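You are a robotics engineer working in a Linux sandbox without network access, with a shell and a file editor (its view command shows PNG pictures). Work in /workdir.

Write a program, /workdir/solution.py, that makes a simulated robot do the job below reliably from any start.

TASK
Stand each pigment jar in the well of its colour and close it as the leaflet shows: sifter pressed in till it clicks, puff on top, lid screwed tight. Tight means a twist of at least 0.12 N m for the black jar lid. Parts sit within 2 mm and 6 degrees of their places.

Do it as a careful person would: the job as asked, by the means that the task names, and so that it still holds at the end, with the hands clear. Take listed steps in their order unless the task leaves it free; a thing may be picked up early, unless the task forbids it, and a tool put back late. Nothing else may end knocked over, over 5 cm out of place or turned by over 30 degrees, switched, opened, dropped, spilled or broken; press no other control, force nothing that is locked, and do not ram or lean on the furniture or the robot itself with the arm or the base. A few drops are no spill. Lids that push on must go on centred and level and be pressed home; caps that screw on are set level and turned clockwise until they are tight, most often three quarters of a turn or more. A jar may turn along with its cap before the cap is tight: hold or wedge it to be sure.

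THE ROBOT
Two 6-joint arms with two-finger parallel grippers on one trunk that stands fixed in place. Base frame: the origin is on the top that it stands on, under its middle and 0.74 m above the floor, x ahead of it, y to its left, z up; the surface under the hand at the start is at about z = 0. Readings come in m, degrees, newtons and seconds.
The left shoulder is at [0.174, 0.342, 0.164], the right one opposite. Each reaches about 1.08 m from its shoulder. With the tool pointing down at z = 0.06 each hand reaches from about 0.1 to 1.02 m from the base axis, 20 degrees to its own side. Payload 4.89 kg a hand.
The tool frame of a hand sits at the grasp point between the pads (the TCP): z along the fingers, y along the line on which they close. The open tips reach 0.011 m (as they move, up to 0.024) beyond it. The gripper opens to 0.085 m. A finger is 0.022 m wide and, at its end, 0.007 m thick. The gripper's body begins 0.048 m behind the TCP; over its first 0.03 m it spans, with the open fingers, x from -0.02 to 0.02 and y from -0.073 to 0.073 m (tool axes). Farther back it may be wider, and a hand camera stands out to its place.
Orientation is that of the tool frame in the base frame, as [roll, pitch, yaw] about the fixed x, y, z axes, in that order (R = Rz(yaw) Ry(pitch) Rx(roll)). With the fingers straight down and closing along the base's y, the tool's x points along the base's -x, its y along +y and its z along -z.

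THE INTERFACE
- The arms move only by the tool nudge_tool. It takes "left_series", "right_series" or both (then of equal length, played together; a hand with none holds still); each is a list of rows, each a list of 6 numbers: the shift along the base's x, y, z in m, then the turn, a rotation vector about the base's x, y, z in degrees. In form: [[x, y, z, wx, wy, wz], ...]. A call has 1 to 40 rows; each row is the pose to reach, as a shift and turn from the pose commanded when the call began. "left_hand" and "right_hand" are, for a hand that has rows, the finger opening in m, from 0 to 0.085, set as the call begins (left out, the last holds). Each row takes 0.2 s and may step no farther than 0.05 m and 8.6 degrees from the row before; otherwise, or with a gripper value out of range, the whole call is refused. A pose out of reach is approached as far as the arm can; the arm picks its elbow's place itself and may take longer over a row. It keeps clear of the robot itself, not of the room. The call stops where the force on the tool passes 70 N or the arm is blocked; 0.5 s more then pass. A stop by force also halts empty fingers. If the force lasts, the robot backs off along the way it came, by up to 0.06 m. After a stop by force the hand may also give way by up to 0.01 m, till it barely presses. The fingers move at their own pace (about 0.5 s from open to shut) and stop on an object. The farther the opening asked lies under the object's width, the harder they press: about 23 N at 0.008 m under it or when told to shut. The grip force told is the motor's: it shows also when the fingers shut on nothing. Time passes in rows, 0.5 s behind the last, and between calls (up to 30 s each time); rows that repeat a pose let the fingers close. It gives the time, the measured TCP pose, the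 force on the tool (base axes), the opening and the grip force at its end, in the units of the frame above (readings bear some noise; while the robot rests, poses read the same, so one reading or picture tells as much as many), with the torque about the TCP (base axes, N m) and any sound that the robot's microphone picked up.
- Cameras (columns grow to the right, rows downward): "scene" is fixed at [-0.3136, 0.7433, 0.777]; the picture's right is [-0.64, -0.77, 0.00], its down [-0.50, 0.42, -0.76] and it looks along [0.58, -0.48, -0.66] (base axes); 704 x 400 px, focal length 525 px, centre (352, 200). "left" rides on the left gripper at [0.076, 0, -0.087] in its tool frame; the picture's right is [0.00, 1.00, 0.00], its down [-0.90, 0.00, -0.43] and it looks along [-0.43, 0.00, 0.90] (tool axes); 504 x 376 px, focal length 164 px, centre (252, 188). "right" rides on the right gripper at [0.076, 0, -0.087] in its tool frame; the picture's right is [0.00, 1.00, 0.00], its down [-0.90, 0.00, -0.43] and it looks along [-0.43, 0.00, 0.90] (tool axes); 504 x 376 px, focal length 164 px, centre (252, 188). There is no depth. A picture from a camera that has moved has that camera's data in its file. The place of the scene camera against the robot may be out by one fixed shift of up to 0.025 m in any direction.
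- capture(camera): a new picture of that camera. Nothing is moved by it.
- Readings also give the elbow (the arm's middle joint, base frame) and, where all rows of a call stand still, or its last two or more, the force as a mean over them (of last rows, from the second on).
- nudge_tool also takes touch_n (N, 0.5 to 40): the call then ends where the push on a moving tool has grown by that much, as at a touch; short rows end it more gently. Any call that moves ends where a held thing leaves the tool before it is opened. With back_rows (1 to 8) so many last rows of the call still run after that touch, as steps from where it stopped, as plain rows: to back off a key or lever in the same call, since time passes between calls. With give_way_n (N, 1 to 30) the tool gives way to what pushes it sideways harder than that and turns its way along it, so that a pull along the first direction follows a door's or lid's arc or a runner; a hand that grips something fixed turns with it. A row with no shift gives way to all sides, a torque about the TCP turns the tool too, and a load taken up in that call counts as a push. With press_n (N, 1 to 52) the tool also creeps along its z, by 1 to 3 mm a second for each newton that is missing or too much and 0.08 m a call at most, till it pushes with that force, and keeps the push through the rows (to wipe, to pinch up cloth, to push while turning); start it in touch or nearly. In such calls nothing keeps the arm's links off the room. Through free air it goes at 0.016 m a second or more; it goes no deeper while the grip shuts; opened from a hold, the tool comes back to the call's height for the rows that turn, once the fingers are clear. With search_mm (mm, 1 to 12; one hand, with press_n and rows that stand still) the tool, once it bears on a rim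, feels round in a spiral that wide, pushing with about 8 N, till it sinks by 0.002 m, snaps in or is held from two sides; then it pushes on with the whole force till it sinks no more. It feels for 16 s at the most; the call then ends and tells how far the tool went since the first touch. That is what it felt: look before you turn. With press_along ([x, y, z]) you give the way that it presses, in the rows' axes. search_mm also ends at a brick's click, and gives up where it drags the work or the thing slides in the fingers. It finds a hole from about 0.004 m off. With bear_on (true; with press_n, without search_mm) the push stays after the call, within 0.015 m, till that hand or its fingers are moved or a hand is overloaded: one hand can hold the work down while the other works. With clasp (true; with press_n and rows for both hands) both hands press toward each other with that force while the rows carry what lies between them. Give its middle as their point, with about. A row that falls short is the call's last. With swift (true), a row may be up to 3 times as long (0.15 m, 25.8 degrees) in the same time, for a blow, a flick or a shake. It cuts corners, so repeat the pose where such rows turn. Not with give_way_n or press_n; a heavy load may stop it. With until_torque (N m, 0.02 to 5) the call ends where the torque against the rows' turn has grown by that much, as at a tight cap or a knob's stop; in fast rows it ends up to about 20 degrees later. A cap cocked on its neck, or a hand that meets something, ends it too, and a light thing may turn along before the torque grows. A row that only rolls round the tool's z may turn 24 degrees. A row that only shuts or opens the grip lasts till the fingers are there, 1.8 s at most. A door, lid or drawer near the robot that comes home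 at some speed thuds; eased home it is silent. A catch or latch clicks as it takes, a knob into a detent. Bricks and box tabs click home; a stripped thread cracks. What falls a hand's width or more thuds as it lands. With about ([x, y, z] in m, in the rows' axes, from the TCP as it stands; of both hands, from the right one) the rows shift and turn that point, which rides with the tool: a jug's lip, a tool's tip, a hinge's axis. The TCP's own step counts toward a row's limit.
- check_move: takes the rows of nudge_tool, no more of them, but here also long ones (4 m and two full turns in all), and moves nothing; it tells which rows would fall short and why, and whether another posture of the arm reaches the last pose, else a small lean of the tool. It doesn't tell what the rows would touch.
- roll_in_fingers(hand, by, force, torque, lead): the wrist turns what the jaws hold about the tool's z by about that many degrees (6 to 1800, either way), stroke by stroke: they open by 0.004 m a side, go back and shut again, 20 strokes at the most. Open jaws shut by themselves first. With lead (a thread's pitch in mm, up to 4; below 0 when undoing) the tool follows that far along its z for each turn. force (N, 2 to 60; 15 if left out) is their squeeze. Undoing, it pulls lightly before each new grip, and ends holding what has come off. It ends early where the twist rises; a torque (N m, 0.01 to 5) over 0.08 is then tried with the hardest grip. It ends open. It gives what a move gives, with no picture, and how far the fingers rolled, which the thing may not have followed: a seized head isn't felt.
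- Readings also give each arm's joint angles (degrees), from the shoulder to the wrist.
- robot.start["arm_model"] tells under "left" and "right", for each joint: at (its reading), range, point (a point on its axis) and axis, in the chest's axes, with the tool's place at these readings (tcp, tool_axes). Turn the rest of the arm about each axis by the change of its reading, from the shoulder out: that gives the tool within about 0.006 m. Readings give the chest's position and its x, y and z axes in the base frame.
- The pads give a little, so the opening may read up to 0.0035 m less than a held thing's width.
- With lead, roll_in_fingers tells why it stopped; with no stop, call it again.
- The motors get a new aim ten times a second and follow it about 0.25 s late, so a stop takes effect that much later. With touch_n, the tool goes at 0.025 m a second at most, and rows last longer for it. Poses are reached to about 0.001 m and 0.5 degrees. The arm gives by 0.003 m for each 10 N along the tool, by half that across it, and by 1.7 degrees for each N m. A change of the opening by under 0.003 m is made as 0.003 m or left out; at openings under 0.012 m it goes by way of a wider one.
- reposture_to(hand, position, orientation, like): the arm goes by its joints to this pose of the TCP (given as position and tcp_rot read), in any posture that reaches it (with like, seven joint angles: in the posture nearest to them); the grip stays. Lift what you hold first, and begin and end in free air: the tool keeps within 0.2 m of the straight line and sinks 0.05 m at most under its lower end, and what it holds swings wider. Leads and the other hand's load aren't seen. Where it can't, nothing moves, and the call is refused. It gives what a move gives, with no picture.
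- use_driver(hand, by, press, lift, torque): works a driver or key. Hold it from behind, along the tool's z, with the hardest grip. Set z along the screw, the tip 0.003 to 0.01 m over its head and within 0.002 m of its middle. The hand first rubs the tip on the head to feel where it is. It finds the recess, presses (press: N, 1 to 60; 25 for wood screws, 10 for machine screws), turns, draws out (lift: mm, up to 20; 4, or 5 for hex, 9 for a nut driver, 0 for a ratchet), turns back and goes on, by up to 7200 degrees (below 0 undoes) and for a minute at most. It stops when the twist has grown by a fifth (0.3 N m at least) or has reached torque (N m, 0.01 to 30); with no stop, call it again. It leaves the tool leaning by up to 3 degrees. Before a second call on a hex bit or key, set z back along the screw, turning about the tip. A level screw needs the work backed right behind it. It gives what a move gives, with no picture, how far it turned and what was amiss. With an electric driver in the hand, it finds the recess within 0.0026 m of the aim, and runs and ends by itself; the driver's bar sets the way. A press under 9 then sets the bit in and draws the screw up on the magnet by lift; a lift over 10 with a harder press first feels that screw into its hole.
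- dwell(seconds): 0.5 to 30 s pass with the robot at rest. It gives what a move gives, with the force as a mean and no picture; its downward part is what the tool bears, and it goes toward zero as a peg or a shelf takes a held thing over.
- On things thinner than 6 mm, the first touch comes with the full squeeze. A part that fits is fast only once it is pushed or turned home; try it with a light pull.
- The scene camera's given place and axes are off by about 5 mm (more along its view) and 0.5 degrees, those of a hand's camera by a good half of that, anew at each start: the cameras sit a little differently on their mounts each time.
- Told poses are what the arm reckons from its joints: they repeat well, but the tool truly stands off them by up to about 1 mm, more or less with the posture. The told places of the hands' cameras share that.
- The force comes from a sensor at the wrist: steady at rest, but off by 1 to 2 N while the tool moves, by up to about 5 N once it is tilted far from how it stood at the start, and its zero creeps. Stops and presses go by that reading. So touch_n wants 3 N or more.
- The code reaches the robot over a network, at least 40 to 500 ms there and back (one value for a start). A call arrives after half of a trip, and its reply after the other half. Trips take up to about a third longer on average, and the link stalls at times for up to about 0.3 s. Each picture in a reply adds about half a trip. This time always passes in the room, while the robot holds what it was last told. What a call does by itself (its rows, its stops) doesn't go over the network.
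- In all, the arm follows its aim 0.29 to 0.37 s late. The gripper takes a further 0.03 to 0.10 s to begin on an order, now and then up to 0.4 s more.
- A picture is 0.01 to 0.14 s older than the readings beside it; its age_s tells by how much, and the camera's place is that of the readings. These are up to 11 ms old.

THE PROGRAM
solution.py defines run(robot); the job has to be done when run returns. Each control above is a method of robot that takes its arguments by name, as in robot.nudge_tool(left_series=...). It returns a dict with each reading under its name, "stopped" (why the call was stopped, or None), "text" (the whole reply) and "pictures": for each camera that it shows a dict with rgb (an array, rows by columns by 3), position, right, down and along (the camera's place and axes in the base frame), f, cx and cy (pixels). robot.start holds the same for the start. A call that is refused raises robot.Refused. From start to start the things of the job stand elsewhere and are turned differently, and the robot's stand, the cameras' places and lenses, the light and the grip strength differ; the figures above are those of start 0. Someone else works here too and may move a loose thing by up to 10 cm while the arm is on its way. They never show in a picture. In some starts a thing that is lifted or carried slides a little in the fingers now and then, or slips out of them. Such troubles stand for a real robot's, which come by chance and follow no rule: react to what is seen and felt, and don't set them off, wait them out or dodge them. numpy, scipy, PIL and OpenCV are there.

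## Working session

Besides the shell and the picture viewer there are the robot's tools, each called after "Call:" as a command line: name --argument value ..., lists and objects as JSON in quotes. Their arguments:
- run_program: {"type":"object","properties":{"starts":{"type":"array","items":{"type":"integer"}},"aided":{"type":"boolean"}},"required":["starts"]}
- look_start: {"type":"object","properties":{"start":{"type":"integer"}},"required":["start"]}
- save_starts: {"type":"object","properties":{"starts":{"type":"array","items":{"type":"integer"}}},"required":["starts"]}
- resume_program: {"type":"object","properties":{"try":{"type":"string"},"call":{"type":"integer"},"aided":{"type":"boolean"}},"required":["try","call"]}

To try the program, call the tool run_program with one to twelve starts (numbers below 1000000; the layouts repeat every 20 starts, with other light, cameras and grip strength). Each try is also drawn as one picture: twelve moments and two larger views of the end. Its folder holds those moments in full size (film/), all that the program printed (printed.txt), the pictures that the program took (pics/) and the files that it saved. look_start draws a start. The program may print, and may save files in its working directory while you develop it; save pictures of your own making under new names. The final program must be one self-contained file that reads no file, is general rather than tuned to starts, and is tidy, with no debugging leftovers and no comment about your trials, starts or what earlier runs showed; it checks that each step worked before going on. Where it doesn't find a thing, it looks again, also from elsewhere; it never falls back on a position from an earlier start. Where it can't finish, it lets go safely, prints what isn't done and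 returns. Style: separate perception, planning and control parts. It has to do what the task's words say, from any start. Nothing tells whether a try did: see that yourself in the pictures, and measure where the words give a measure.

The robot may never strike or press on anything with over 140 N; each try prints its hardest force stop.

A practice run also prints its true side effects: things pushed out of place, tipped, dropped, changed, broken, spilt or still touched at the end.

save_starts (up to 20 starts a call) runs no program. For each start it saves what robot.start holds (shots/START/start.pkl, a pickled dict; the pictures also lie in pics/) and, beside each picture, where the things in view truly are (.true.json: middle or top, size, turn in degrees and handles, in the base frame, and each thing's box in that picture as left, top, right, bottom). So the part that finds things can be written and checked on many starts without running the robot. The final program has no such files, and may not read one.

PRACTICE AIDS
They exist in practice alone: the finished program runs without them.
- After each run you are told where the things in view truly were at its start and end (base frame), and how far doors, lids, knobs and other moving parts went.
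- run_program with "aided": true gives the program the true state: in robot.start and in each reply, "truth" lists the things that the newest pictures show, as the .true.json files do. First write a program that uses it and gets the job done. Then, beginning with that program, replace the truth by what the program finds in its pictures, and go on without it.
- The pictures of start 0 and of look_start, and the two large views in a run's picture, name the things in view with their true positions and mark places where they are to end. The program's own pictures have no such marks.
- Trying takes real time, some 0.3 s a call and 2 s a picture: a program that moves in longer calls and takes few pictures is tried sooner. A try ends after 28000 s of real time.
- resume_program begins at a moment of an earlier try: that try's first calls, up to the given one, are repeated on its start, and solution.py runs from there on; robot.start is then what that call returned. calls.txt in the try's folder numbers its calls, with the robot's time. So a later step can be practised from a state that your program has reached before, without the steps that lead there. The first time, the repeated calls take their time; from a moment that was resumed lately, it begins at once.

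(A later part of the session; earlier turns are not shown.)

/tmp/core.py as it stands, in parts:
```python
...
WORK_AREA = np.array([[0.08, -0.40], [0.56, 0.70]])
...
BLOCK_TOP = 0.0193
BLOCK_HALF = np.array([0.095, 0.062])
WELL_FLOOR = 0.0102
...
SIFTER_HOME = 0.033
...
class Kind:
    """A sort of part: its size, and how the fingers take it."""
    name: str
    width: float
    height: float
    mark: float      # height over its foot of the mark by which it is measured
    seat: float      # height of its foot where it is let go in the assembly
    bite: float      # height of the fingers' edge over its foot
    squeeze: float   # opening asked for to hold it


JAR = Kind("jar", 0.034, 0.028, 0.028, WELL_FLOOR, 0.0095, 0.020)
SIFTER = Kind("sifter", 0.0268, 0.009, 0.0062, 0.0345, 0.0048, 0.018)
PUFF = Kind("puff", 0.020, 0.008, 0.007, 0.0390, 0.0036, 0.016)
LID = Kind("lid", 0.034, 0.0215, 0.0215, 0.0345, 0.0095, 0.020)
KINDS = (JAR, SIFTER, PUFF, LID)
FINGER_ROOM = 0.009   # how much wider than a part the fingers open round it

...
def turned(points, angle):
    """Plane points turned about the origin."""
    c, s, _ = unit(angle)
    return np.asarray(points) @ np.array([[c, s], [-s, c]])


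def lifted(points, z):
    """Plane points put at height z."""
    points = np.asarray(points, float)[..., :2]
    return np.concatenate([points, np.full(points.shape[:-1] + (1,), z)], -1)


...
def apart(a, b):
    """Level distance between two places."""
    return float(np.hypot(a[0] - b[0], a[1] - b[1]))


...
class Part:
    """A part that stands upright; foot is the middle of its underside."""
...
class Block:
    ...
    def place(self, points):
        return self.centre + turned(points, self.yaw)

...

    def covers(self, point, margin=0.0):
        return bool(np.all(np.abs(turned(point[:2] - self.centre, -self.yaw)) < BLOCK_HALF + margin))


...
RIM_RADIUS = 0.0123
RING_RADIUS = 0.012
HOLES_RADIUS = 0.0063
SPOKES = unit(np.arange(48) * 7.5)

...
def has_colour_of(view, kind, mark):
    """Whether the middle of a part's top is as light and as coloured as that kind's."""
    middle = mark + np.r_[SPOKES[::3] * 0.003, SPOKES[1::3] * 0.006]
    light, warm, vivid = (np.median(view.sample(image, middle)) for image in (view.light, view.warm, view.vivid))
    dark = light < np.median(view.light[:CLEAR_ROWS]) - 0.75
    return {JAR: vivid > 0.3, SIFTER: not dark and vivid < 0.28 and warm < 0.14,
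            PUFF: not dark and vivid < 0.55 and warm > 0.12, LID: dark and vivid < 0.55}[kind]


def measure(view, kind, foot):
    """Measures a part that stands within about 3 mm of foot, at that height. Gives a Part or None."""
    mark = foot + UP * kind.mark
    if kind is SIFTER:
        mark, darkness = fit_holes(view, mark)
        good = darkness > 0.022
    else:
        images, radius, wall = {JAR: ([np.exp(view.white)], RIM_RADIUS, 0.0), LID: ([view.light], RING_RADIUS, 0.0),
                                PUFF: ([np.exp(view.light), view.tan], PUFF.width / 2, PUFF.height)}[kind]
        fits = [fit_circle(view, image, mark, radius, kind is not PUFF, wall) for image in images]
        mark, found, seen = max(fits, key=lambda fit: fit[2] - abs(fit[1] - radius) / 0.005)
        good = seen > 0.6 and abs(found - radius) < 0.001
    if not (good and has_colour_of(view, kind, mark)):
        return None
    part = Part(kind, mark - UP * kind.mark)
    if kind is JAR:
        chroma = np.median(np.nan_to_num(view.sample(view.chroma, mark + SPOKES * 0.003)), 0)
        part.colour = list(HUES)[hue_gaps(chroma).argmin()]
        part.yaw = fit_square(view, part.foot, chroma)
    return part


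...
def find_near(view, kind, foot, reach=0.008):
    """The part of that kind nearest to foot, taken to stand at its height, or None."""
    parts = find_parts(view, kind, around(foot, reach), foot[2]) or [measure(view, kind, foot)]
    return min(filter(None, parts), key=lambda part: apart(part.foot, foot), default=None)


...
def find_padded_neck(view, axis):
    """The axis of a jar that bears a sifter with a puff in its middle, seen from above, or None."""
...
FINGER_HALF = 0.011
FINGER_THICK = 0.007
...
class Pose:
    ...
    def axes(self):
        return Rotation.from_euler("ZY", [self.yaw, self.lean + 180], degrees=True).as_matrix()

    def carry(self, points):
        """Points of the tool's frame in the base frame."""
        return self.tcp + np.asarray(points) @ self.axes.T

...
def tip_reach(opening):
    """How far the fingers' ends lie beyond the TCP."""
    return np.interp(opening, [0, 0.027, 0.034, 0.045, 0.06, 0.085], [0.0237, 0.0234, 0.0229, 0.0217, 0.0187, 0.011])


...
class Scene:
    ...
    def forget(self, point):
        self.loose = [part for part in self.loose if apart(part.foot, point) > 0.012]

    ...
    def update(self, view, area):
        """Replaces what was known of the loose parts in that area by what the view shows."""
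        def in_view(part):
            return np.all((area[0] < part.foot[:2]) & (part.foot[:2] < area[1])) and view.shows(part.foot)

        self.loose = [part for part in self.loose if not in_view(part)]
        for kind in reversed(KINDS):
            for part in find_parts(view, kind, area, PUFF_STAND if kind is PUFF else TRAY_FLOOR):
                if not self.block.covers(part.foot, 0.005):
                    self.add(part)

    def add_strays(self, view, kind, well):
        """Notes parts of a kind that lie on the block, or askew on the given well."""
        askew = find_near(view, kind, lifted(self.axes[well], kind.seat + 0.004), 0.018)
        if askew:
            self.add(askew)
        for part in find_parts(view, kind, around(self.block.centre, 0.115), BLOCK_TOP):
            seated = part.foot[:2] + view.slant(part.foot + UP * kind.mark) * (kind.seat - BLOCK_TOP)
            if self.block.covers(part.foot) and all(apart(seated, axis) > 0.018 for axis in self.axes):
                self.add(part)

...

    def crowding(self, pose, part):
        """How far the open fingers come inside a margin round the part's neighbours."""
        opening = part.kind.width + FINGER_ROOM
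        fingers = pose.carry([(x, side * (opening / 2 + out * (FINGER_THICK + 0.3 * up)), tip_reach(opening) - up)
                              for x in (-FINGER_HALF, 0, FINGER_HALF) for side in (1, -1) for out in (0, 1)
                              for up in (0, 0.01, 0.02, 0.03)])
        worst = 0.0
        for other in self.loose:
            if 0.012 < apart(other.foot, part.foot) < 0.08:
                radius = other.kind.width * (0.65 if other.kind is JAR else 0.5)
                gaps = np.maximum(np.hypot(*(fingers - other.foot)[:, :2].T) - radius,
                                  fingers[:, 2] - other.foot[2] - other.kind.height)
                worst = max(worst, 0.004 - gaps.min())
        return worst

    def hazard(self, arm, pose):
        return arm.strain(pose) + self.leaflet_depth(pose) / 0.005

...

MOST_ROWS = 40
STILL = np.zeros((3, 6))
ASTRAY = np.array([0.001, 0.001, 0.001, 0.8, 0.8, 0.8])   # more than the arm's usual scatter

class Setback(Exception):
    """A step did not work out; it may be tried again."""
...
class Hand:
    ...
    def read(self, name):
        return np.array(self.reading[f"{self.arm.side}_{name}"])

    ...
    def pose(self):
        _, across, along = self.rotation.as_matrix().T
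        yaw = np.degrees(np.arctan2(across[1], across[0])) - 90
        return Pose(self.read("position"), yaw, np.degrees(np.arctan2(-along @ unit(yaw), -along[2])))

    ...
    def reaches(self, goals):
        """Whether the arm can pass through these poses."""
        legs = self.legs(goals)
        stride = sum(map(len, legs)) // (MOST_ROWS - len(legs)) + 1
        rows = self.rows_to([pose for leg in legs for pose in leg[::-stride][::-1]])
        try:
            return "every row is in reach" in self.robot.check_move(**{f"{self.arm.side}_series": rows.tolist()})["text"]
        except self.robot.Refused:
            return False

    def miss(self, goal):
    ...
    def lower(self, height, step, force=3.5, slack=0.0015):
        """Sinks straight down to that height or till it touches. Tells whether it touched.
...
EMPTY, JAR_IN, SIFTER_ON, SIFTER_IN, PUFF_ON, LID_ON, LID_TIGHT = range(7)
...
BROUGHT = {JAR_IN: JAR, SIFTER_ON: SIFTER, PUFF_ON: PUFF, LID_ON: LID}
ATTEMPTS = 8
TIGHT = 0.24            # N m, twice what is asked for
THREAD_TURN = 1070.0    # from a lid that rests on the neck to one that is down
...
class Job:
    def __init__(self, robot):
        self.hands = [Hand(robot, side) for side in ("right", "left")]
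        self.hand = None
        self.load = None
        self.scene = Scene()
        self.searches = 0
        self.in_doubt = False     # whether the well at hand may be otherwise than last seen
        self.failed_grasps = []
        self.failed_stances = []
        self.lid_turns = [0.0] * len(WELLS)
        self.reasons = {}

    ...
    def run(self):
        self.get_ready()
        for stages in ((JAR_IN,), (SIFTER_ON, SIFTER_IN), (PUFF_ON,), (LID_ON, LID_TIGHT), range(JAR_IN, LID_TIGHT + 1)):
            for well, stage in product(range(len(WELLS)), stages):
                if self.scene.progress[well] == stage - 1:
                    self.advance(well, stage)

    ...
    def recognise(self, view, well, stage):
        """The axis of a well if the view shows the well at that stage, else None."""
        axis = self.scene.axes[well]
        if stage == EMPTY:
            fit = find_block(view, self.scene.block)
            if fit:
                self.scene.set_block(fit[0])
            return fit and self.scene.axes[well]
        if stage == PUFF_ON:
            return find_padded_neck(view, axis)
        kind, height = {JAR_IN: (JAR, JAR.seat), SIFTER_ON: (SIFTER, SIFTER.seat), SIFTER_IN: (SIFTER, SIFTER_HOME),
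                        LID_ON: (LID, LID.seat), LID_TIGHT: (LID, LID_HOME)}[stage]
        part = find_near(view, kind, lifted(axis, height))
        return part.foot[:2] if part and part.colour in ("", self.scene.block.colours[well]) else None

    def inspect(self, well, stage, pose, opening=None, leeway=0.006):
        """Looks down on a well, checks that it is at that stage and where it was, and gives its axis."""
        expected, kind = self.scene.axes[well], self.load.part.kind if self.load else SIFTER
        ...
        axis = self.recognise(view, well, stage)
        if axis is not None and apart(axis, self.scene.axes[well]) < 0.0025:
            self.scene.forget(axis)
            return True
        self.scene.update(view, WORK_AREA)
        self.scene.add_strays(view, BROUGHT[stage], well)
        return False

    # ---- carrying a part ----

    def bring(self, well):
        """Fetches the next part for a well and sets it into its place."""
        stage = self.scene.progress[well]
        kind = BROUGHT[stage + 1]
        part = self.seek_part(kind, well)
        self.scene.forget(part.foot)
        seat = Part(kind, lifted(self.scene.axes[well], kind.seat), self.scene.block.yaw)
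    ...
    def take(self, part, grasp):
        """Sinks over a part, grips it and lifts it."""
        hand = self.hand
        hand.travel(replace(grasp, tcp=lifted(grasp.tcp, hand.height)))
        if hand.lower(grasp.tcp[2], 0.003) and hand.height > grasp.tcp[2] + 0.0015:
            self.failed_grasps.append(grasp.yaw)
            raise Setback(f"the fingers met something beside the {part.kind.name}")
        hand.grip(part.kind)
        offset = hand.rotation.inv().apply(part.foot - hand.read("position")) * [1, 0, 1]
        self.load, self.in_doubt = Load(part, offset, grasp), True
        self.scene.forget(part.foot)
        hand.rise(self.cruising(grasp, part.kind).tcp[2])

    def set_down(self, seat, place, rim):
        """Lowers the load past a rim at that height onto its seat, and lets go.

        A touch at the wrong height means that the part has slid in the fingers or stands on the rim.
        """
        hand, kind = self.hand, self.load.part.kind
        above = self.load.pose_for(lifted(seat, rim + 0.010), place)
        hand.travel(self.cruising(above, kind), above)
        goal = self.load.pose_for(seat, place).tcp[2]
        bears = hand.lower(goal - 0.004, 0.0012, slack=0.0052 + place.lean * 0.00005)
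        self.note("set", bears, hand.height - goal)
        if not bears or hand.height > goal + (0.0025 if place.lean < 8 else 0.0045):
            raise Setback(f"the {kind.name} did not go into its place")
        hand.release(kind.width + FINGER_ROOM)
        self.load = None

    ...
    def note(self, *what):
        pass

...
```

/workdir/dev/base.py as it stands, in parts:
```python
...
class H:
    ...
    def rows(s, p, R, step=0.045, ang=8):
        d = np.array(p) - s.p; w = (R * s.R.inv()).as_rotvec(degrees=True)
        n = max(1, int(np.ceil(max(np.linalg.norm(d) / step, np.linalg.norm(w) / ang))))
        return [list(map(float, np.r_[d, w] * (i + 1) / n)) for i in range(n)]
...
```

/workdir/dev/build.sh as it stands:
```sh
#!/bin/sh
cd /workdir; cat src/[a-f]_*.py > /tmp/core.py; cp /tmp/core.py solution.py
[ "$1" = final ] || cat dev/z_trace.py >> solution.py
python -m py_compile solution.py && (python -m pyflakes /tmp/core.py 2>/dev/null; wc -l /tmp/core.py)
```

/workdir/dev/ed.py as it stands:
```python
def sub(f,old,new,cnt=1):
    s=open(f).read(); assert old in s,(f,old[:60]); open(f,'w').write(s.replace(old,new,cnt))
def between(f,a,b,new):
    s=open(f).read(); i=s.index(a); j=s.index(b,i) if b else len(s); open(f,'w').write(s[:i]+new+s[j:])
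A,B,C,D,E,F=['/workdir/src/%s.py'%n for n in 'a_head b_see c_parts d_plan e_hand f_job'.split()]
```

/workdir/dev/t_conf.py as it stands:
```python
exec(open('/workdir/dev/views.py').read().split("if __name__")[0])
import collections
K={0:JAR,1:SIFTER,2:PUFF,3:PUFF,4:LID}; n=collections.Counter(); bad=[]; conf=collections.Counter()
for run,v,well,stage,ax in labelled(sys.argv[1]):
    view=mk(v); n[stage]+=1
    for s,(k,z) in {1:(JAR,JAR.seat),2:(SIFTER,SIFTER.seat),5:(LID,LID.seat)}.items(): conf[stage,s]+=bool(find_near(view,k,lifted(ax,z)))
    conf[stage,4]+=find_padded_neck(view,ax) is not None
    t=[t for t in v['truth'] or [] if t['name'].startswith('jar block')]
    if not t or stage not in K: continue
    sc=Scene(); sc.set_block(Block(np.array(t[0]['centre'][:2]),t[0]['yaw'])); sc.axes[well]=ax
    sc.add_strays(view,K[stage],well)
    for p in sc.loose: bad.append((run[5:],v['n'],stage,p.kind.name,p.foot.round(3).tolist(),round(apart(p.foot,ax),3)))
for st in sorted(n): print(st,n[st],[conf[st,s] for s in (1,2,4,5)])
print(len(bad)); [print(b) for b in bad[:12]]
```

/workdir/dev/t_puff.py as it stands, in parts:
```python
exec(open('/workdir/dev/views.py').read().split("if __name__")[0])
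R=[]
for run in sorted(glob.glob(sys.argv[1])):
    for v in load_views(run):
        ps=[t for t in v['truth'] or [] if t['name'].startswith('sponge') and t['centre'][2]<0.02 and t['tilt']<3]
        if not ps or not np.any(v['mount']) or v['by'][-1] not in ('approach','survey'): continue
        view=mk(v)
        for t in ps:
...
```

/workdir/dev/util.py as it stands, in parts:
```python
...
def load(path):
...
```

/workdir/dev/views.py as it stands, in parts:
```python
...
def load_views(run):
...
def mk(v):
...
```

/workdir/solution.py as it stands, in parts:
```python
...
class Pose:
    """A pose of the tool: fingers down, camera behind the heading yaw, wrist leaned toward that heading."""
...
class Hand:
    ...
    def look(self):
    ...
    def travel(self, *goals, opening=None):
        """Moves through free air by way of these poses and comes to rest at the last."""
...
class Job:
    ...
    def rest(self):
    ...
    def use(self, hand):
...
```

```bash
cd /workdir && cat > dev/sets.py <<'EOF'
import re,glob,sys,collections,numpy as np
D=collections.defaultdict(list)
for run in sorted(glob.glob(sys.argv[1])):
    for l in open(run+'/trace.txt'):
        m=re.search(r' take [a-z]*?(jar|sifter|puff|lid)\(',l)
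        if m: kind=m[1]
        m=re.search(r'set_down .* l(-?\d+)\)',l)
        if m: lean=int(m[1])
        m=re.search(r' set (True|False) (\S+)',l)
        if m: D[kind,lean].append(round(float(m[2])*1000,1) if m[1]=='True' else -9)
for k in sorted(D):
    v=np.sort(D[k]); print(k,len(v),v.tolist() if len(v)<14 else (v[:5].tolist(),float(np.median(v)),v[-6:].tolist()))
EOF
python dev/sets.py 'runs/01[45]_start*'; cat dev/slides.py | head -30; grep -h SETBACK runs/01[45]_start*/trace.txt | cut -c13- | sort | uniq -c | sort -rn
```

```text
('jar', 0) 34 ([-0.5, -0.5, -0.5, -0.5, -0.4], -0.2, [2.9, 3.8, 6.2, 6.5, 7.1, 7.1])
('jar', 5) 5 [-0.2, -0.2, -0.0, 0.4, 0.6]
('jar', 10) 13 [0.4, 0.6, 0.7, 0.8, 0.8, 0.8, 0.8, 0.9, 1.0, 1.1, 1.2, 1.5, 5.1]
('jar', 15) 15 ([0.7, 0.8, 0.9, 1.1, 1.2], 1.4, [1.5, 1.6, 1.6, 1.8, 1.8, 2.1])
('lid', 0) 59 ([-0.5, -0.3, -0.3, -0.2, -0.2], 0.0, [0.4, 0.4, 0.4, 0.4, 0.4, 0.4])
('lid', 5) 1 [-0.3]
('puff', 0) 60 ([-0.3, -0.2, -0.2, -0.2, -0.1], 0.2, [0.7, 0.7, 0.8, 0.9, 1.1, 1.6])
('sifter', 0) 60 ([-0.5, -0.5, -0.4, -0.4, -0.4], -0.2, [0.1, 0.1, 0.2, 0.2, 1.0, 1.5])
exec(open('/workdir/dev/views.py').read().split("if __name__")[0])
import re
NM={'jar':'pigment','sifter':'sifter','puff':'sponge','lid':'lid'}
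for run in sorted(glob.glob(sys.argv[1])):
    L={l['n']:l for l in pickle.load(open(run+'/log.pkl','rb'))['log']}; lines=open(run+'/trace.txt').read().split('\n'); k=0
    for i,l in enumerate(lines):
        m=re.match(r'\s*(\d+)\s+\S+ take (\w*?)(jar|sifter|puff|lid)\((\S+) (\S+) (\S+)',l)
        if not m: continue
        k+=1; n=int(m[1]); end=next(x for x in lines[i+1:] if ' set ' in x or 'SETBACK' in x); ne=int(end.split()[0])
        dz=float(end.split()[-1])*1000 if ' set ' in end else None
        if dz is not None and abs(dz)<2.3: continue
        g=next((L[j] for j in range(n+1,ne+1) if L[j]['name']=='nudge_tool' and any(a.endswith('_hand') for a in L[j]['args'])),None)
        if not g: continue
        side='left' if 'left_hand' in g['args'] else 'right'; o=g['out']
        def frame(o): return np.array(o[side+'_position']),Rotation.from_euler('xyz',o[side+'_tcp_rot'],degrees=True)
        kind={q.name:q for q in KINDS}[m[3]]; p,R=frame(o); c0=R.inv().apply(np.array([float(x) for x in m.groups()[3:]])+UP*kind.height/2-p)
        s=''
        for j in range(g['n'],ne+8):
            e=L[j]; o=e['out']
            if e['name']=='capture' and j<=ne:
                T=[t for t in o['truth'] if NM[m[3]] in t['name'] and np.linalg.norm(np.array(t['centre'])-p)<.045]
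                if T: s+=' [%s t%d]'%((1000*(R.inv().apply(np.array(T[0]['centre'])-p)-c0)).round(1),T[0]['tilt'])
            elif e['name']=='nudge_tool': p,R=frame(o); s+=' w%.1f/%.0f'%(1000*o[side+'_width'],o[side+'_grip_force'])+('@%.1f'%(1000*o[side+'_position'][2]) if 'touch_n' in e['args'] else '')
        print(run[9:],'take#',k,m[2],m[3],n,'dz',dz,s)
      8 !! SETBACK in set_down the jar did not go into its place
      6 !! SETBACK in bring no loose sifter was found
      5 !! SETBACK in bring the well does not look as it should
      4 !! SETBACK in approach the sifter was moved
      4 !! SETBACK in approach the jar was moved
      3 !! SETBACK in take the fingers met something beside the puff
      3 !! SETBACK in take the fingers did not close on the puff
      2 !! SETBACK in approach the puff was moved
      2 !! SETBACK in approach the lid was moved
      1 !! SETBACK in take the part slipped out of the fingers
      1 !! SETBACK in take the fingers did not close on the sifter
      1 !! SETBACK in set_down the part slipped out of the fingers
      1 !! SETBACK in set_down the lid did not go into its place
      1 !! SETBACK in seek_block the block was not found
      1 !! SETBACK in bring the part slipped out of the fingers
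```

```bash
cd /workdir && cat > /tmp/e.py <<'EOF'
exec(open('/workdir/dev/ed.py').read())
between(A,'    squeeze: float ','KINDS = (','''    squeeze: float   # opening asked for to hold it
    push: float      # force with which it is set down


JAR = Kind("jar", 0.034, 0.028, 0.028, WELL_FLOOR, 0.008, 0.020, 10.0)
SIFTER = Kind("sifter", 0.0268, 0.009, 0.0062, 0.0345, 0.003, 0.018, 3.5)
PUFF = Kind("puff", 0.020, 0.008, 0.007, 0.0390, 0.0022, 0.016, 3.5)
LID = Kind("lid", 0.034, 0.0215, 0.0215, 0.0345, 0.0095, 0.020, 3.5)
''')
sub(C,'RING_RADIUS = 0.012\n','RING_RADIUS = 0.012\nPAD_RADIUS = 0.0096\n')
sub(C,'PUFF: not dark and vivid < 0.55 and warm > 0.12,','PUFF: not dark and vivid < 0.55 and warm > 0.08,')
sub(C,'good = darkness > 0.022\n','good = darkness > np.interp(np.linalg.norm(view.eye - mark), [0.16, 0.22], [0.11, 0.022])   # far holes blur\n')
sub(C,'view.tan], PUFF.width / 2, PUFF.height)','view.tan], PAD_RADIUS, PUFF.height)')
between(D,'    def crowding(self','    def hazard(','''    def crowding(self, pose, part):
        """How far the open fingers come inside a margin round the block and the part's neighbours."""
        opening = part.kind.width + FINGER_ROOM
        fingers = pose.carry([(x, side * (opening / 2 + out * (FINGER_THICK + 0.3 * up)), tip_reach(opening) - up)
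                              for x in (-FINGER_HALF, 0, FINGER_HALF) for side in (1, -1) for out in (0, 1)
                              for up in (0, 0.01, 0.02, 0.03)])
        gaps = [np.maximum(self.block.outside(fingers), fingers[:, 2] - BLOCK_TOP + 0.002)]
        jars = [Part(JAR, lifted(axis, JAR.seat)) for axis, progress in zip(self.axes, self.progress) if progress]
        for other in self.loose + jars:
            if 0.012 < apart(other.foot, part.foot) < 0.08:
                radius = other.kind.width * (0.65 if other.kind is JAR else 0.5)
                gaps.append(np.maximum(np.hypot(*(fingers - other.foot)[:, :2].T) - radius,
                                       fingers[:, 2] - other.foot[2] - other.kind.height))
        return max(0.0, 0.004 - np.min(gaps))

''')
between(A,'    def covers(self',None,'''    def outside(self, points):
        """How far places lie outside the block's outline; below 0 within it."""
        return np.max(np.abs(turned(points[..., :2] - self.centre, -self.yaw)) - BLOCK_HALF, axis=-1)


''')
sub(D,'if not self.block.covers(part.foot, 0.005):','if self.block.outside(part.foot) > 0.005:')
sub(D,'if self.block.covers(part.foot) and all','if self.block.outside(part.foot) < 0 and all')
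between(F,'        self.in_doubt = False\n        if stage not in BROUGHT:','    # ---- carrying a part','''        axis = self.scene.axes[well]
        if stage in BROUGHT:
            self.scene.update(view, WORK_AREA)
            seen = self.recognise(view, well, stage)
            if seen is not None and apart(seen, axis) < 0.0025:
                self.scene.forget(axis)
                return True
            self.scene.add_strays(view, BROUGHT[stage], well)
            askew = any(apart(part.foot, axis) < 0.026 for part in self.scene.loose)
            if not askew and self.recognise(view, well, stage - 1) is None:
                raise Setback("the well does not look as it should")
        self.in_doubt = False
        return False

''')
sub(F,'hand.height > grasp.tcp[2] + 0.0015:','hand.height > grasp.tcp[2] + 0.003:')
sub(F,'''        bears = hand.lower(goal - 0.004, 0.0012, slack=0.0052 + place.lean * 0.00005)
        self.note("set", bears, hand.height - goal)
        if not bears or hand.height > goal + (0.0025 if place.lean < 8 else 0.0045):
''','''        beyond = 0.003 + ARM_GIVE * kind.push
        play = np.interp(place.lean, [0, 15], [0.003, 0.005])   # the fingers' ends may touch down first
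        bears = hand.lower(goal - beyond, 0.0012, kind.push, slack=beyond + play - 0.001)
        self.note("set", bears, hand.height - goal)
        if not bears or hand.height > goal + play:
''')
sub(E,'MOST_ROWS = 40\n','MOST_ROWS = 40\nARM_GIVE = 0.0003   # along the tool, for each newton\n')
sub(E,'''            return "every row is in reach" in self.robot.check_move(**{f"{self.arm.side}_series": rows.tolist()})["text"]
        except self.robot.Refused:
            return False
''','''            answer = self.robot.check_move(**{f"{self.arm.side}_series": rows.tolist()})
        except self.robot.Refused:
            return False
        return "every row is in reach" in answer["text"]
''')
sub(F,'''        for stages in ((JAR_IN,), (SIFTER_ON, SIFTER_IN), (PUFF_ON,), (LID_ON, LID_TIGHT), range(JAR_IN, LID_TIGHT + 1)):
''','''        for stages in (*PASSES, sum(PASSES, ())):   # the last pass takes up what is left undone
''')
sub(F,'ATTEMPTS = 8\n','PASSES = ((JAR_IN,), (SIFTER_ON, SIFTER_IN), (PUFF_ON,), (LID_ON, LID_TIGHT))\nATTEMPTS = 8\n')
EOF
python /tmp/e.py && dev/build.sh && awk 'length>120' /tmp/core.py; cat > /tmp/t.py <<'EOF'
exec(open('/workdir/dev/views.py').read().split("if __name__")[0])
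V={v['n']:v for v in load_views('runs/015_start13')}
for n in (429,453,466,481,504,525):
    view=mk(V[n]); ax=np.array([0.316,0.1987])
    p=find_near(view,PUFF,lifted(ax,PUFF.seat+.004),.018)
    print(n,p and p.foot,find_near(view,SIFTER,lifted(ax,SIFTER_HOME)),find_padded_neck(view,ax))
p=find_near(mk(V[510]),PUFF,np.array([0.4127,0.0604,.008])); print(p and p.foot)
EOF
python /tmp/t.py; (python dev/t_conf.py 'runs/015_start*' > /tmp/o1 &  python dev/t_puff.py 'runs/015_start*' > /tmp/o2; wait); cat /tmp/o1 /tmp/o2
```

```text
1302 /tmp/core.py
429 [0.318  0.1983 0.043 ] None None
453 [0.3187 0.1988 0.043 ] None None
466 None None None
481 None None None
504 [0.3179 0.1982 0.043 ] None None
525 [0.3182 0.198  0.043 ] None None
[0.4127 0.0604 0.008 ]
0 67 [0, 0, 0, 0]
1 120 [120, 0, 11, 0]
2 120 [0, 120, 0, 0]
3 64 [0, 61, 0, 0]
4 120 [0, 0, 120, 0]
5 120 [0, 0, 0, 120]
6 60 [0, 0, 0, 60]
2
('015_start13', 442, 3, 'puff', [0.318, 0.198, 0.043], 0.011)
('015_start13', 466, 3, 'puff', [0.318, 0.198, 0.043], 0.011)
0 0 0.15 49 none 0 along 0.10 sd 0.52 max 1.29  across -0.10 sd 0.29
0 0.15 0.3 27 none 0 along -0.05 sd 0.51 max 1.05  across -0.09 sd 0.59
0 0.3 0.45 77 none 0 along 0.03 sd 0.50 max 1.42  across -0.17 sd 0.43
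0 0.45 0.6 79 none 0 along -0.07 sd 0.46 max 1.69  across -0.21 sd 0.43
0 0.6 1.1 41 none 0 along -0.10 sd 0.47 max 1.06  across -0.18 sd 0.45
1 0.15 0.3 14 none 0 along -0.27 sd 0.60 max 1.26  across -0.21 sd 0.44
1 0.3 0.45 14 none 1 along -0.30 sd 0.50 max 1.33  across -0.08 sd 0.75
1 0.45 0.6 29 none 1 along -0.58 sd 0.59 max 1.81  across -0.17 sd 0.65
1 0.6 1.1 15 none 0 along -0.32 sd 0.56 max 1.53  across -0.51 sd 0.55
```

View /workdir/start0/pics/000_scene.png

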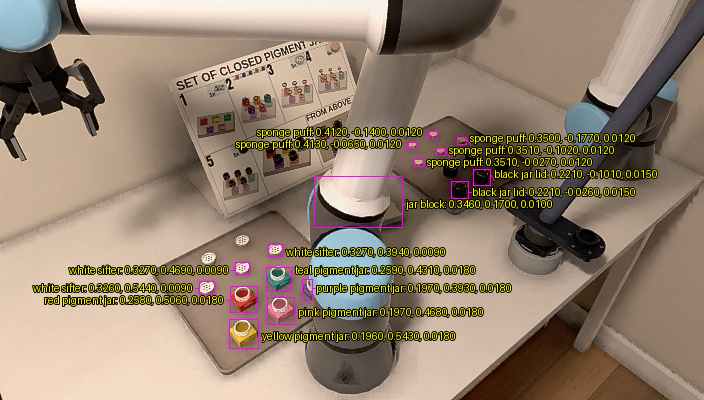

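```bash
cd /workdir && ls; ls runs | head -20; find . /tmp -iname '*leaf*' | head; python - <<'EOF'
import json,glob
f=sorted(glob.glob('/workdir/shots/0/pics/*scene*.true.json')+glob.glob('/workdir/shots/0/*scene*.true.json'))
print(f)
d=json.load(open(f[0]))
for t in (d if isinstance(d,list) else d.get('things',d)):
    if 'jar' in t['name'] and 'lid' not in t['name']: print(t)
EOF
```

```text
__pycache__
dev
keep
montage.py
pics
runs
shots
solution.py
src
start0
002_start1
003_start0
004_start0
005_start5
006_start5
007_start5
008_start5
009_start5
010_start5
011_start5
012_start20
012_start21
012_start22
012_start24
012_start26
012_start29
012_start34
012_start39
013_start0
014_start1
['/workdir/shots/0/pics/000_scene.true.json']
{'name': 'jar block', 'centre': [0.346, 0.17, 0.01], 'size': [0.19, 0.124, 0.019], 'yaw': -15.0, 'tilt': 0, 'foot_top_z': [0.0, 0.019], 'box': [314, 176, 402, 227]}
{'name': 'red pigment jar', 'centre': [0.258, 0.506, 0.018], 'size': [0.034, 0.034, 0.028], 'yaw': -90.0, 'tilt': 0, 'foot_top_z': [0.004, 0.032], 'box': [230, 286, 257, 312]}
{'name': 'yellow pigment jar', 'centre': [0.196, 0.543, 0.018], 'size': [0.034, 0.034, 0.028], 'yaw': -90.0, 'tilt': 0, 'foot_top_z': [0.004, 0.032], 'box': [229, 319, 258, 348]}
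{'name': 'teal pigment jar', 'centre': [0.259, 0.431, 0.018], 'size': [0.034, 0.034, 0.028], 'yaw': -90.0, 'tilt': 0, 'foot_top_z': [0.004, 0.032], 'box': [266, 267, 291, 291]}
{'name': 'purple pigment jar', 'centre': [0.197, 0.393, 0.018], 'size': [0.034, 0.034, 0.028], 'yaw': -90.0, 'tilt': 0, 'foot_top_z': [0.004, 0.032], 'box': [302, 279, 312, 300]}
{'name': 'pink pigment jar', 'centre': [0.197, 0.468, 0.018], 'size': [0.034, 0.034, 0.028], 'yaw': -90.0, 'tilt': 0, 'foot_top_z': [0.004, 0.032], 'box': [267, 297, 294, 324]}find: ‘/tmp/bash_tool_b6a26c55-7ac2-4e82-bd26-201d83cf9c87’: Permission denied
```

```bash
cd /workdir && ls runs/002_start1 runs/002_start1/pics runs/003_start0 runs/003_start0/pics pics| head -70; cat runs/003_start0/printed.txt | head -20
```

```text
pics:
a.png
m_left.png
m_right.png
m_scene0.png
m_scene1.png

runs/002_start1:
pics

runs/002_start1/pics:
000_left.json
000_left.png
000_right.json
000_right.png
000_scene.json
000_scene.png

runs/003_start0:
calls.txt
film
film.png
pics
printed.txt
solution.py

runs/003_start0/pics:
000_left.json
000_left.png
000_right.json
000_right.png
000_scene.json
000_scene.png
003_left.json
003_left.png
006_left.json
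006_left.png
008_left.json
008_left.png
010_left.json
010_left.png
013_left.json
013_left.png
['Refused', 'start']
[{'name': 'jar block', 'centre': [0.346, 0.17, 0.01], 'size': [0.19, 0.124, 0.019], 'yaw': -15.0, 'tilt': 0, 'foot_top_z': [0.0, 0.019]}, {'name': 'red pigment jar', 'centre': [0.258, 0.506, 0.018], 'size': [0.034, 0.034, 0.028], 'yaw': -90.0, 'tilt': 0, 'foot_top_z': [0.004, 0.032]}, {'name': 'sponge puff', 'centre': [0.351, -0.027, 0.012], 'size': [0.02, 0.02, 0.008], 'yaw': -91.0, 'tilt': 0, 'foot_top_z': [0.008, 0.016]}, {'name': 'yellow pigment jar', 'centre': [0.196, 0.543, 0.018], 'size': [0.034, 0.034, 0.028], 'yaw': -90.0, 'tilt': 0, 'foot_top_z': [0.004, 0.032]}, {'name': 'sponge puff', 'centre': [0.351, -0.102, 0.012], 'size': [0.02, 0.02, 0.008], 'yaw': -91.0, 'tilt': 0, 'foot_top_z': [0.008, 0.016]}, {'name': 'teal pigment jar', 'centre': [0.259, 0.431, 0.018], 'size': [0.034, 0.034, 0.028], 'yaw': -90.0, 'tilt': 0, 'foot_top_z': [0.004, 0.032]}, {'name': 'sponge puff', 'centre': [0.35, -0.177, 0.012], 'size': [0.02, 0.02, 0.008], 'yaw': -91.0, 'tilt': 0, 'foot_top_z': [0.008, 0.016]}, {'name': 'purple pigment jar', 'centre': [0.197, 0.393, 0.018], 'size': [0.034, 0.034, 0.028], 'yaw': -90.0, 'tilt': 0, 'foot_top_z': [0.004, 0.032]}, {'name': 'sponge puff', 'centre': [0.413, -0.065, 0.012], 'size': [0.02, 0.02, 0.008], 'yaw': -91.0, 'tilt': 0, 'foot_top_z': [0.008, 0.016]}, {'name': 'pink pigment jar', 'centre': [0.197, 0.468, 0.018], 'size': [0.034, 0.034, 0.028], 'yaw': -90.0, 'tilt': 0, 'foot_top_z': [0.004, 0.032]}, {'name': 'sponge puff', 'centre': [0.412, -0.14, 0.012], 'size': [0.02, 0.02, 0.008], 'yaw': -91.0, 'tilt': 0, 'foot_top_z': [0.008, 0.016]}, {'name': 'white sifter', 'centre': [0.326, 0.544, 0.009], 'size': [0.027, 0.027, 0.009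], 'yaw': -90.0, 'tilt': 0, 'foot_top_z': [0.004, 0.013]}, {'name': 'black jar lid', 'centre': [0.221, -0.026, 0.015], 'size': [0.034, 0.034, 0.021], 'yaw': -91.0, 'tilt': 0, 'foot_top_z': [0.004, 0.025]}, {'name': 'white sifter', 'centre': [0.327, 0.469, 0.009], 'size': [0.027, 0.027, 0.009], 'yaw': -90.0, 'tilt': 0, 'foot_top_z': [0.004, 0.013]}, {'name': 'black jar lid', 'centre': [0.221, -0.101, 0.015], 'size': [0.034, 0.034, 0.021], 'yaw': -91.0, 'tilt': 0, 'foot_top_z': [0.004, 0.025]}, {'name': 'white sifter', 'centre': [0.327, 0.394, 0.009], 'size': [0.027, 0.027, 0.009], 'yaw': -90.0, 'tilt': 0, 'foot_top_z': [0.004, 0.013]}]
left go [0.39 0.45 0.33] -> [0.3896, 0.4496, 0.3298] [179.7, 0.0, -180.0] F [-0.1, 0.4, 0.6] w 0.0853 [-28.8, -26.3, 0.0, 112.4, 86.2, 90.2, -28.8] None t 1.9
dict_keys(['stopped', 'text', 't', 'left_position', 'left_tcp_rot', 'left_ft_force', 'left_torque', 'left_width', 'left_grip_force', 'left_joint angles', 'left_elbow', 'right_position', 'right_tcp_rot', 'right_ft_force', 'right_torque', 'right_width', 'right_grip_force', 'right_joint angles', 'right_elbow', "left joints allow a turn about the tool's z of", 'chest position', 'chest axes', 'truth', 'pictures']) dict_keys([])
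t: 1.9
left_position: [0.3896, 0.4496, 0.3298]
left_tcp_rot: [179.7, 0.0, -180.0]
left_ft_force: [-0.1, 0.4, 0.6]
left_torque: [-0.07, -0.01, 0.0]
left_width: 0.0853
left_grip_force: 0.0
left_joint angles: [-28.8, -26.3, 0.0, 112.4, 86.2, 90.2, -28.8]
left_elbow: [-0.1018, 0.323, 0.5451]
right_position: [0.5263, -0.3274, 0.2578]
right_tcp_rot: [180.0, 0.0, 180.0]
right_ft_force: [-0.1, 0.0, 0.1]
right_torque: [-0.01, -0.01, 0.0]
right_width: 0.0853
right_grip_force: 0.1
right_joint angles: [-5.1, -3.5, 0.0, 106.5, 103.1, 90.0, -5.1]
```

```bash
cd /workdir && cp solution.py /tmp/sol_dev.py && cat src/[a-f]_*.py > solution.py && cat >> solution.py <<'EOF'


def run(robot):
    job = Job(robot)
    for job.hand in job.hands:
        x, y, z = job.hand.pose.tcp
        job.hand.travel(replace(job.hand.pose, tcp=np.array([min(x, 0.40), y, max(z, 0.25)])))
        job.rest()
    hand = job.hands[0]
    job.use(hand)
    for x, z, ys in ((0.52, 0.22, (0.04, 0.16, 0.28)), (0.465, 0.115, (0.28, 0.16, 0.04))):
        for y in ys:
            try:
                hand.travel(Pose(np.array([x, y, z]), 0, -37)); hand.look()
            except Setback as e:
                print(e, hand.pose)
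EOF
```

```text
(no output)
```

Call:
run_program --starts '[0]' --aided true

```text
start 0: the program ran to its end; ended at 39 s after 17 calls; force stops 0; side effects: none; picture: runs/016_start0/film.png
truly, at the start (base frame, m): jar block middle [0.346, 0.17, 0.01], turned -15.0 degrees; red pigment jar middle [0.258, 0.506, 0.018], turned -90.0 degrees; sponge puff middle [0.351, -0.027, 0.012], turned -91.0 degrees; yellow pigment jar middle [0.196, 0.543, 0.018], turned -90.0 degrees; sponge puff middle [0.351, -0.102, 0.012], turned -91.0 degrees; teal pigment jar middle [0.259, 0.431, 0.018], turned -90.0 degrees; sponge puff middle [0.35, -0.177, 0.012], turned -91.0 degrees; purple pigment jar middle [0.197, 0.393, 0.018], turned -90.0 degrees; sponge puff middle [0.413, -0.065, 0.012], turned -91.0 degrees; pink pigment jar middle [0.197, 0.468, 0.018], turned -90.0 degrees; sponge puff middle [0.412, -0.14, 0.012], turned -91.0 degrees; white sifter middle [0.326, 0.544, 0.009], turned -90.0 degrees; black jar lid middle [0.221, -0.026, 0.015], turned -91.0 degrees; white sifter middle [0.327, 0.469, 0.009], turned -90.0 degrees; black jar lid middle [0.221, -0.101, 0.015], turned -91.0 degrees; white sifter middle [0.327, 0.394, 0.009], turned -90.0 degrees
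truly, at the end (base frame, m): jar block middle [0.346, 0.17, 0.01], turned -15.0 degrees; red pigment jar middle [0.258, 0.506, 0.018], turned -90.0 degrees; sponge puff middle [0.351, -0.027, 0.012], turned -91.0 degrees; yellow pigment jar middle [0.196, 0.543, 0.018], turned -90.0 degrees; sponge puff middle [0.351, -0.102, 0.012], turned -91.0 degrees; teal pigment jar middle [0.259, 0.431, 0.018], turned -90.0 degrees; sponge puff middle [0.35, -0.177, 0.012], turned -91.0 degrees; purple pigment jar middle [0.197, 0.393, 0.018], turned -90.0 degrees; sponge puff middle [0.413, -0.065, 0.012], turned -91.0 degrees; pink pigment jar middle [0.197, 0.468, 0.018], turned -90.0 degrees; sponge puff middle [0.412, -0.14, 0.012], turned -91.0 degrees; white sifter middle [0.326, 0.544, 0.009], turned -90.0 degrees; black jar lid middle [0.221, -0.026, 0.015], turned -91.0 degrees; white sifter middle [0.327, 0.469, 0.009], turned -90.0 degrees; black jar lid middle [0.221, -0.101, 0.015], turned -91.0 degrees; white sifter middle [0.327, 0.394, 0.009], turned -90.0 degrees
```

```bash
cd /workdir && cp /tmp/sol_dev.py solution.py && python - <<'EOF'
import cv2,glob,numpy as np
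F=sorted(f for f in glob.glob('runs/016_start0/pics/*right.png') if '000' not in f.split('/')[-1])
print(F)
ims=[cv2.resize(cv2.imread(f)[70:260,110:400],None,fx=2,fy=2,interpolation=cv2.INTER_CUBIC) for f in F]
cv2.imwrite('/tmp/m.png',np.vstack([np.hstack(ims[2::-1]),np.hstack(ims[3:6])]))
EOF
```

```text
['runs/016_start0/pics/010_right.png', 'runs/016_start0/pics/012_right.png', 'runs/016_start0/pics/015_right.png', 'runs/016_start0/pics/017_right.png', 'runs/016_start0/pics/020_right.png', 'runs/016_start0/pics/022_right.png']
```

View /tmp/m.png

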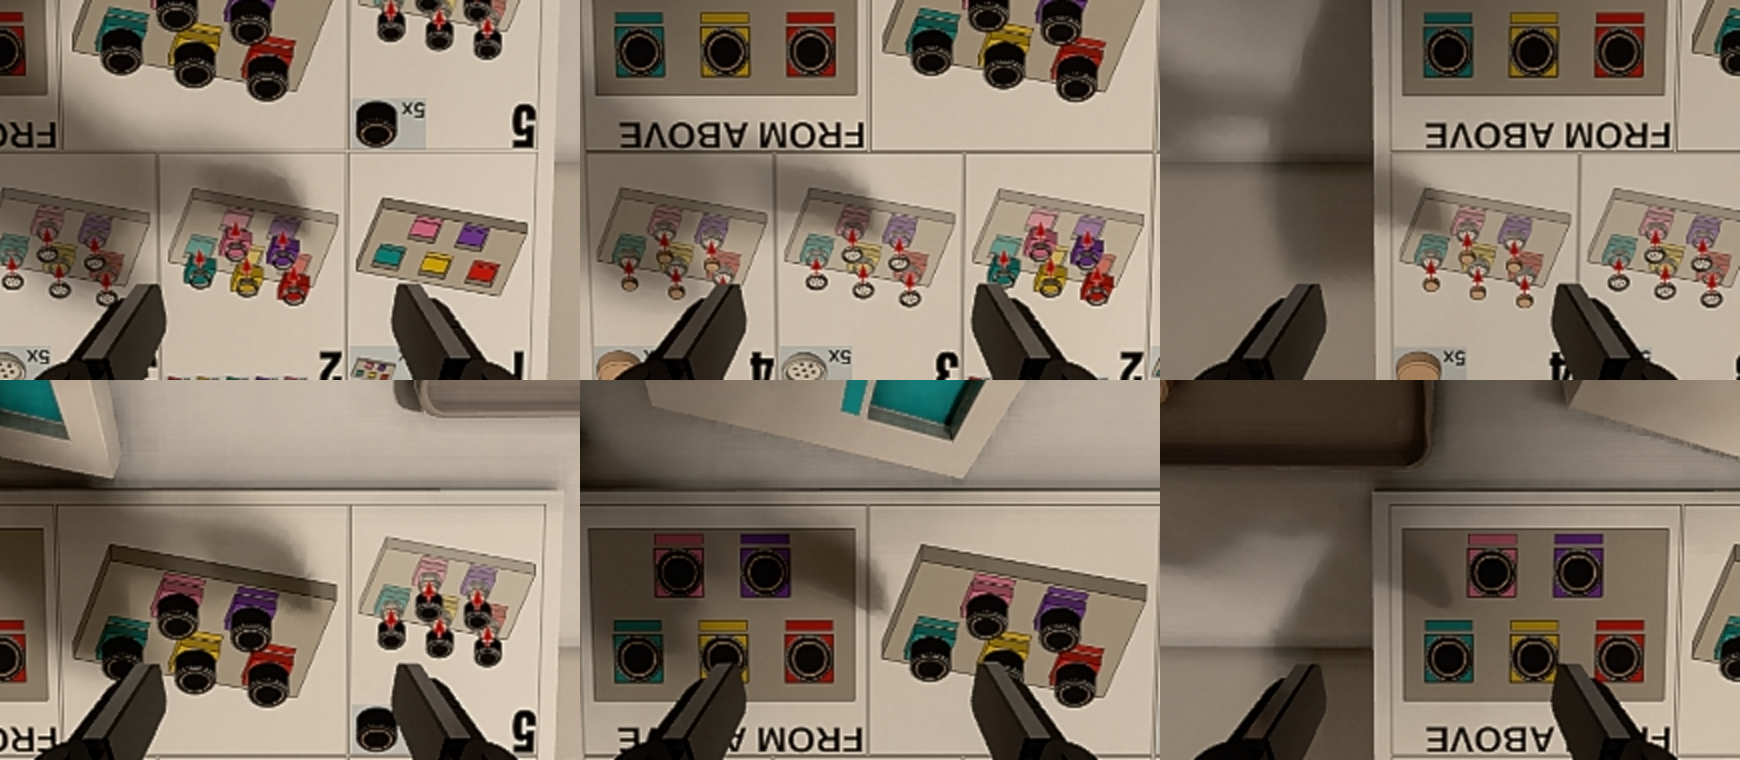

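```bash
cd /workdir && python - <<'EOF'
import cv2,glob,numpy as np
a=cv2.imread('runs/016_start0/pics/017_right.png')[140:240,130:300][::-1,::-1]
b=cv2.imread('runs/016_start0/pics/000_scene.png')[255:355,190:360]
c=cv2.imread('runs/016_start0/pics/015_right.png')[145:245,170:340][::-1,::-1]
d=cv2.imread('runs/016_start0/pics/022_right.png')[130:230,130:300][::-1,::-1]
r=lambda x:cv2.resize(x,None,fx=4,fy=4,interpolation=cv2.INTER_CUBIC)
cv2.imwrite('/tmp/m.png',np.vstack([np.hstack([r(d),r(b)]),np.hstack([r(c),r(a)])]))
EOF
```

```text
(no output)
```

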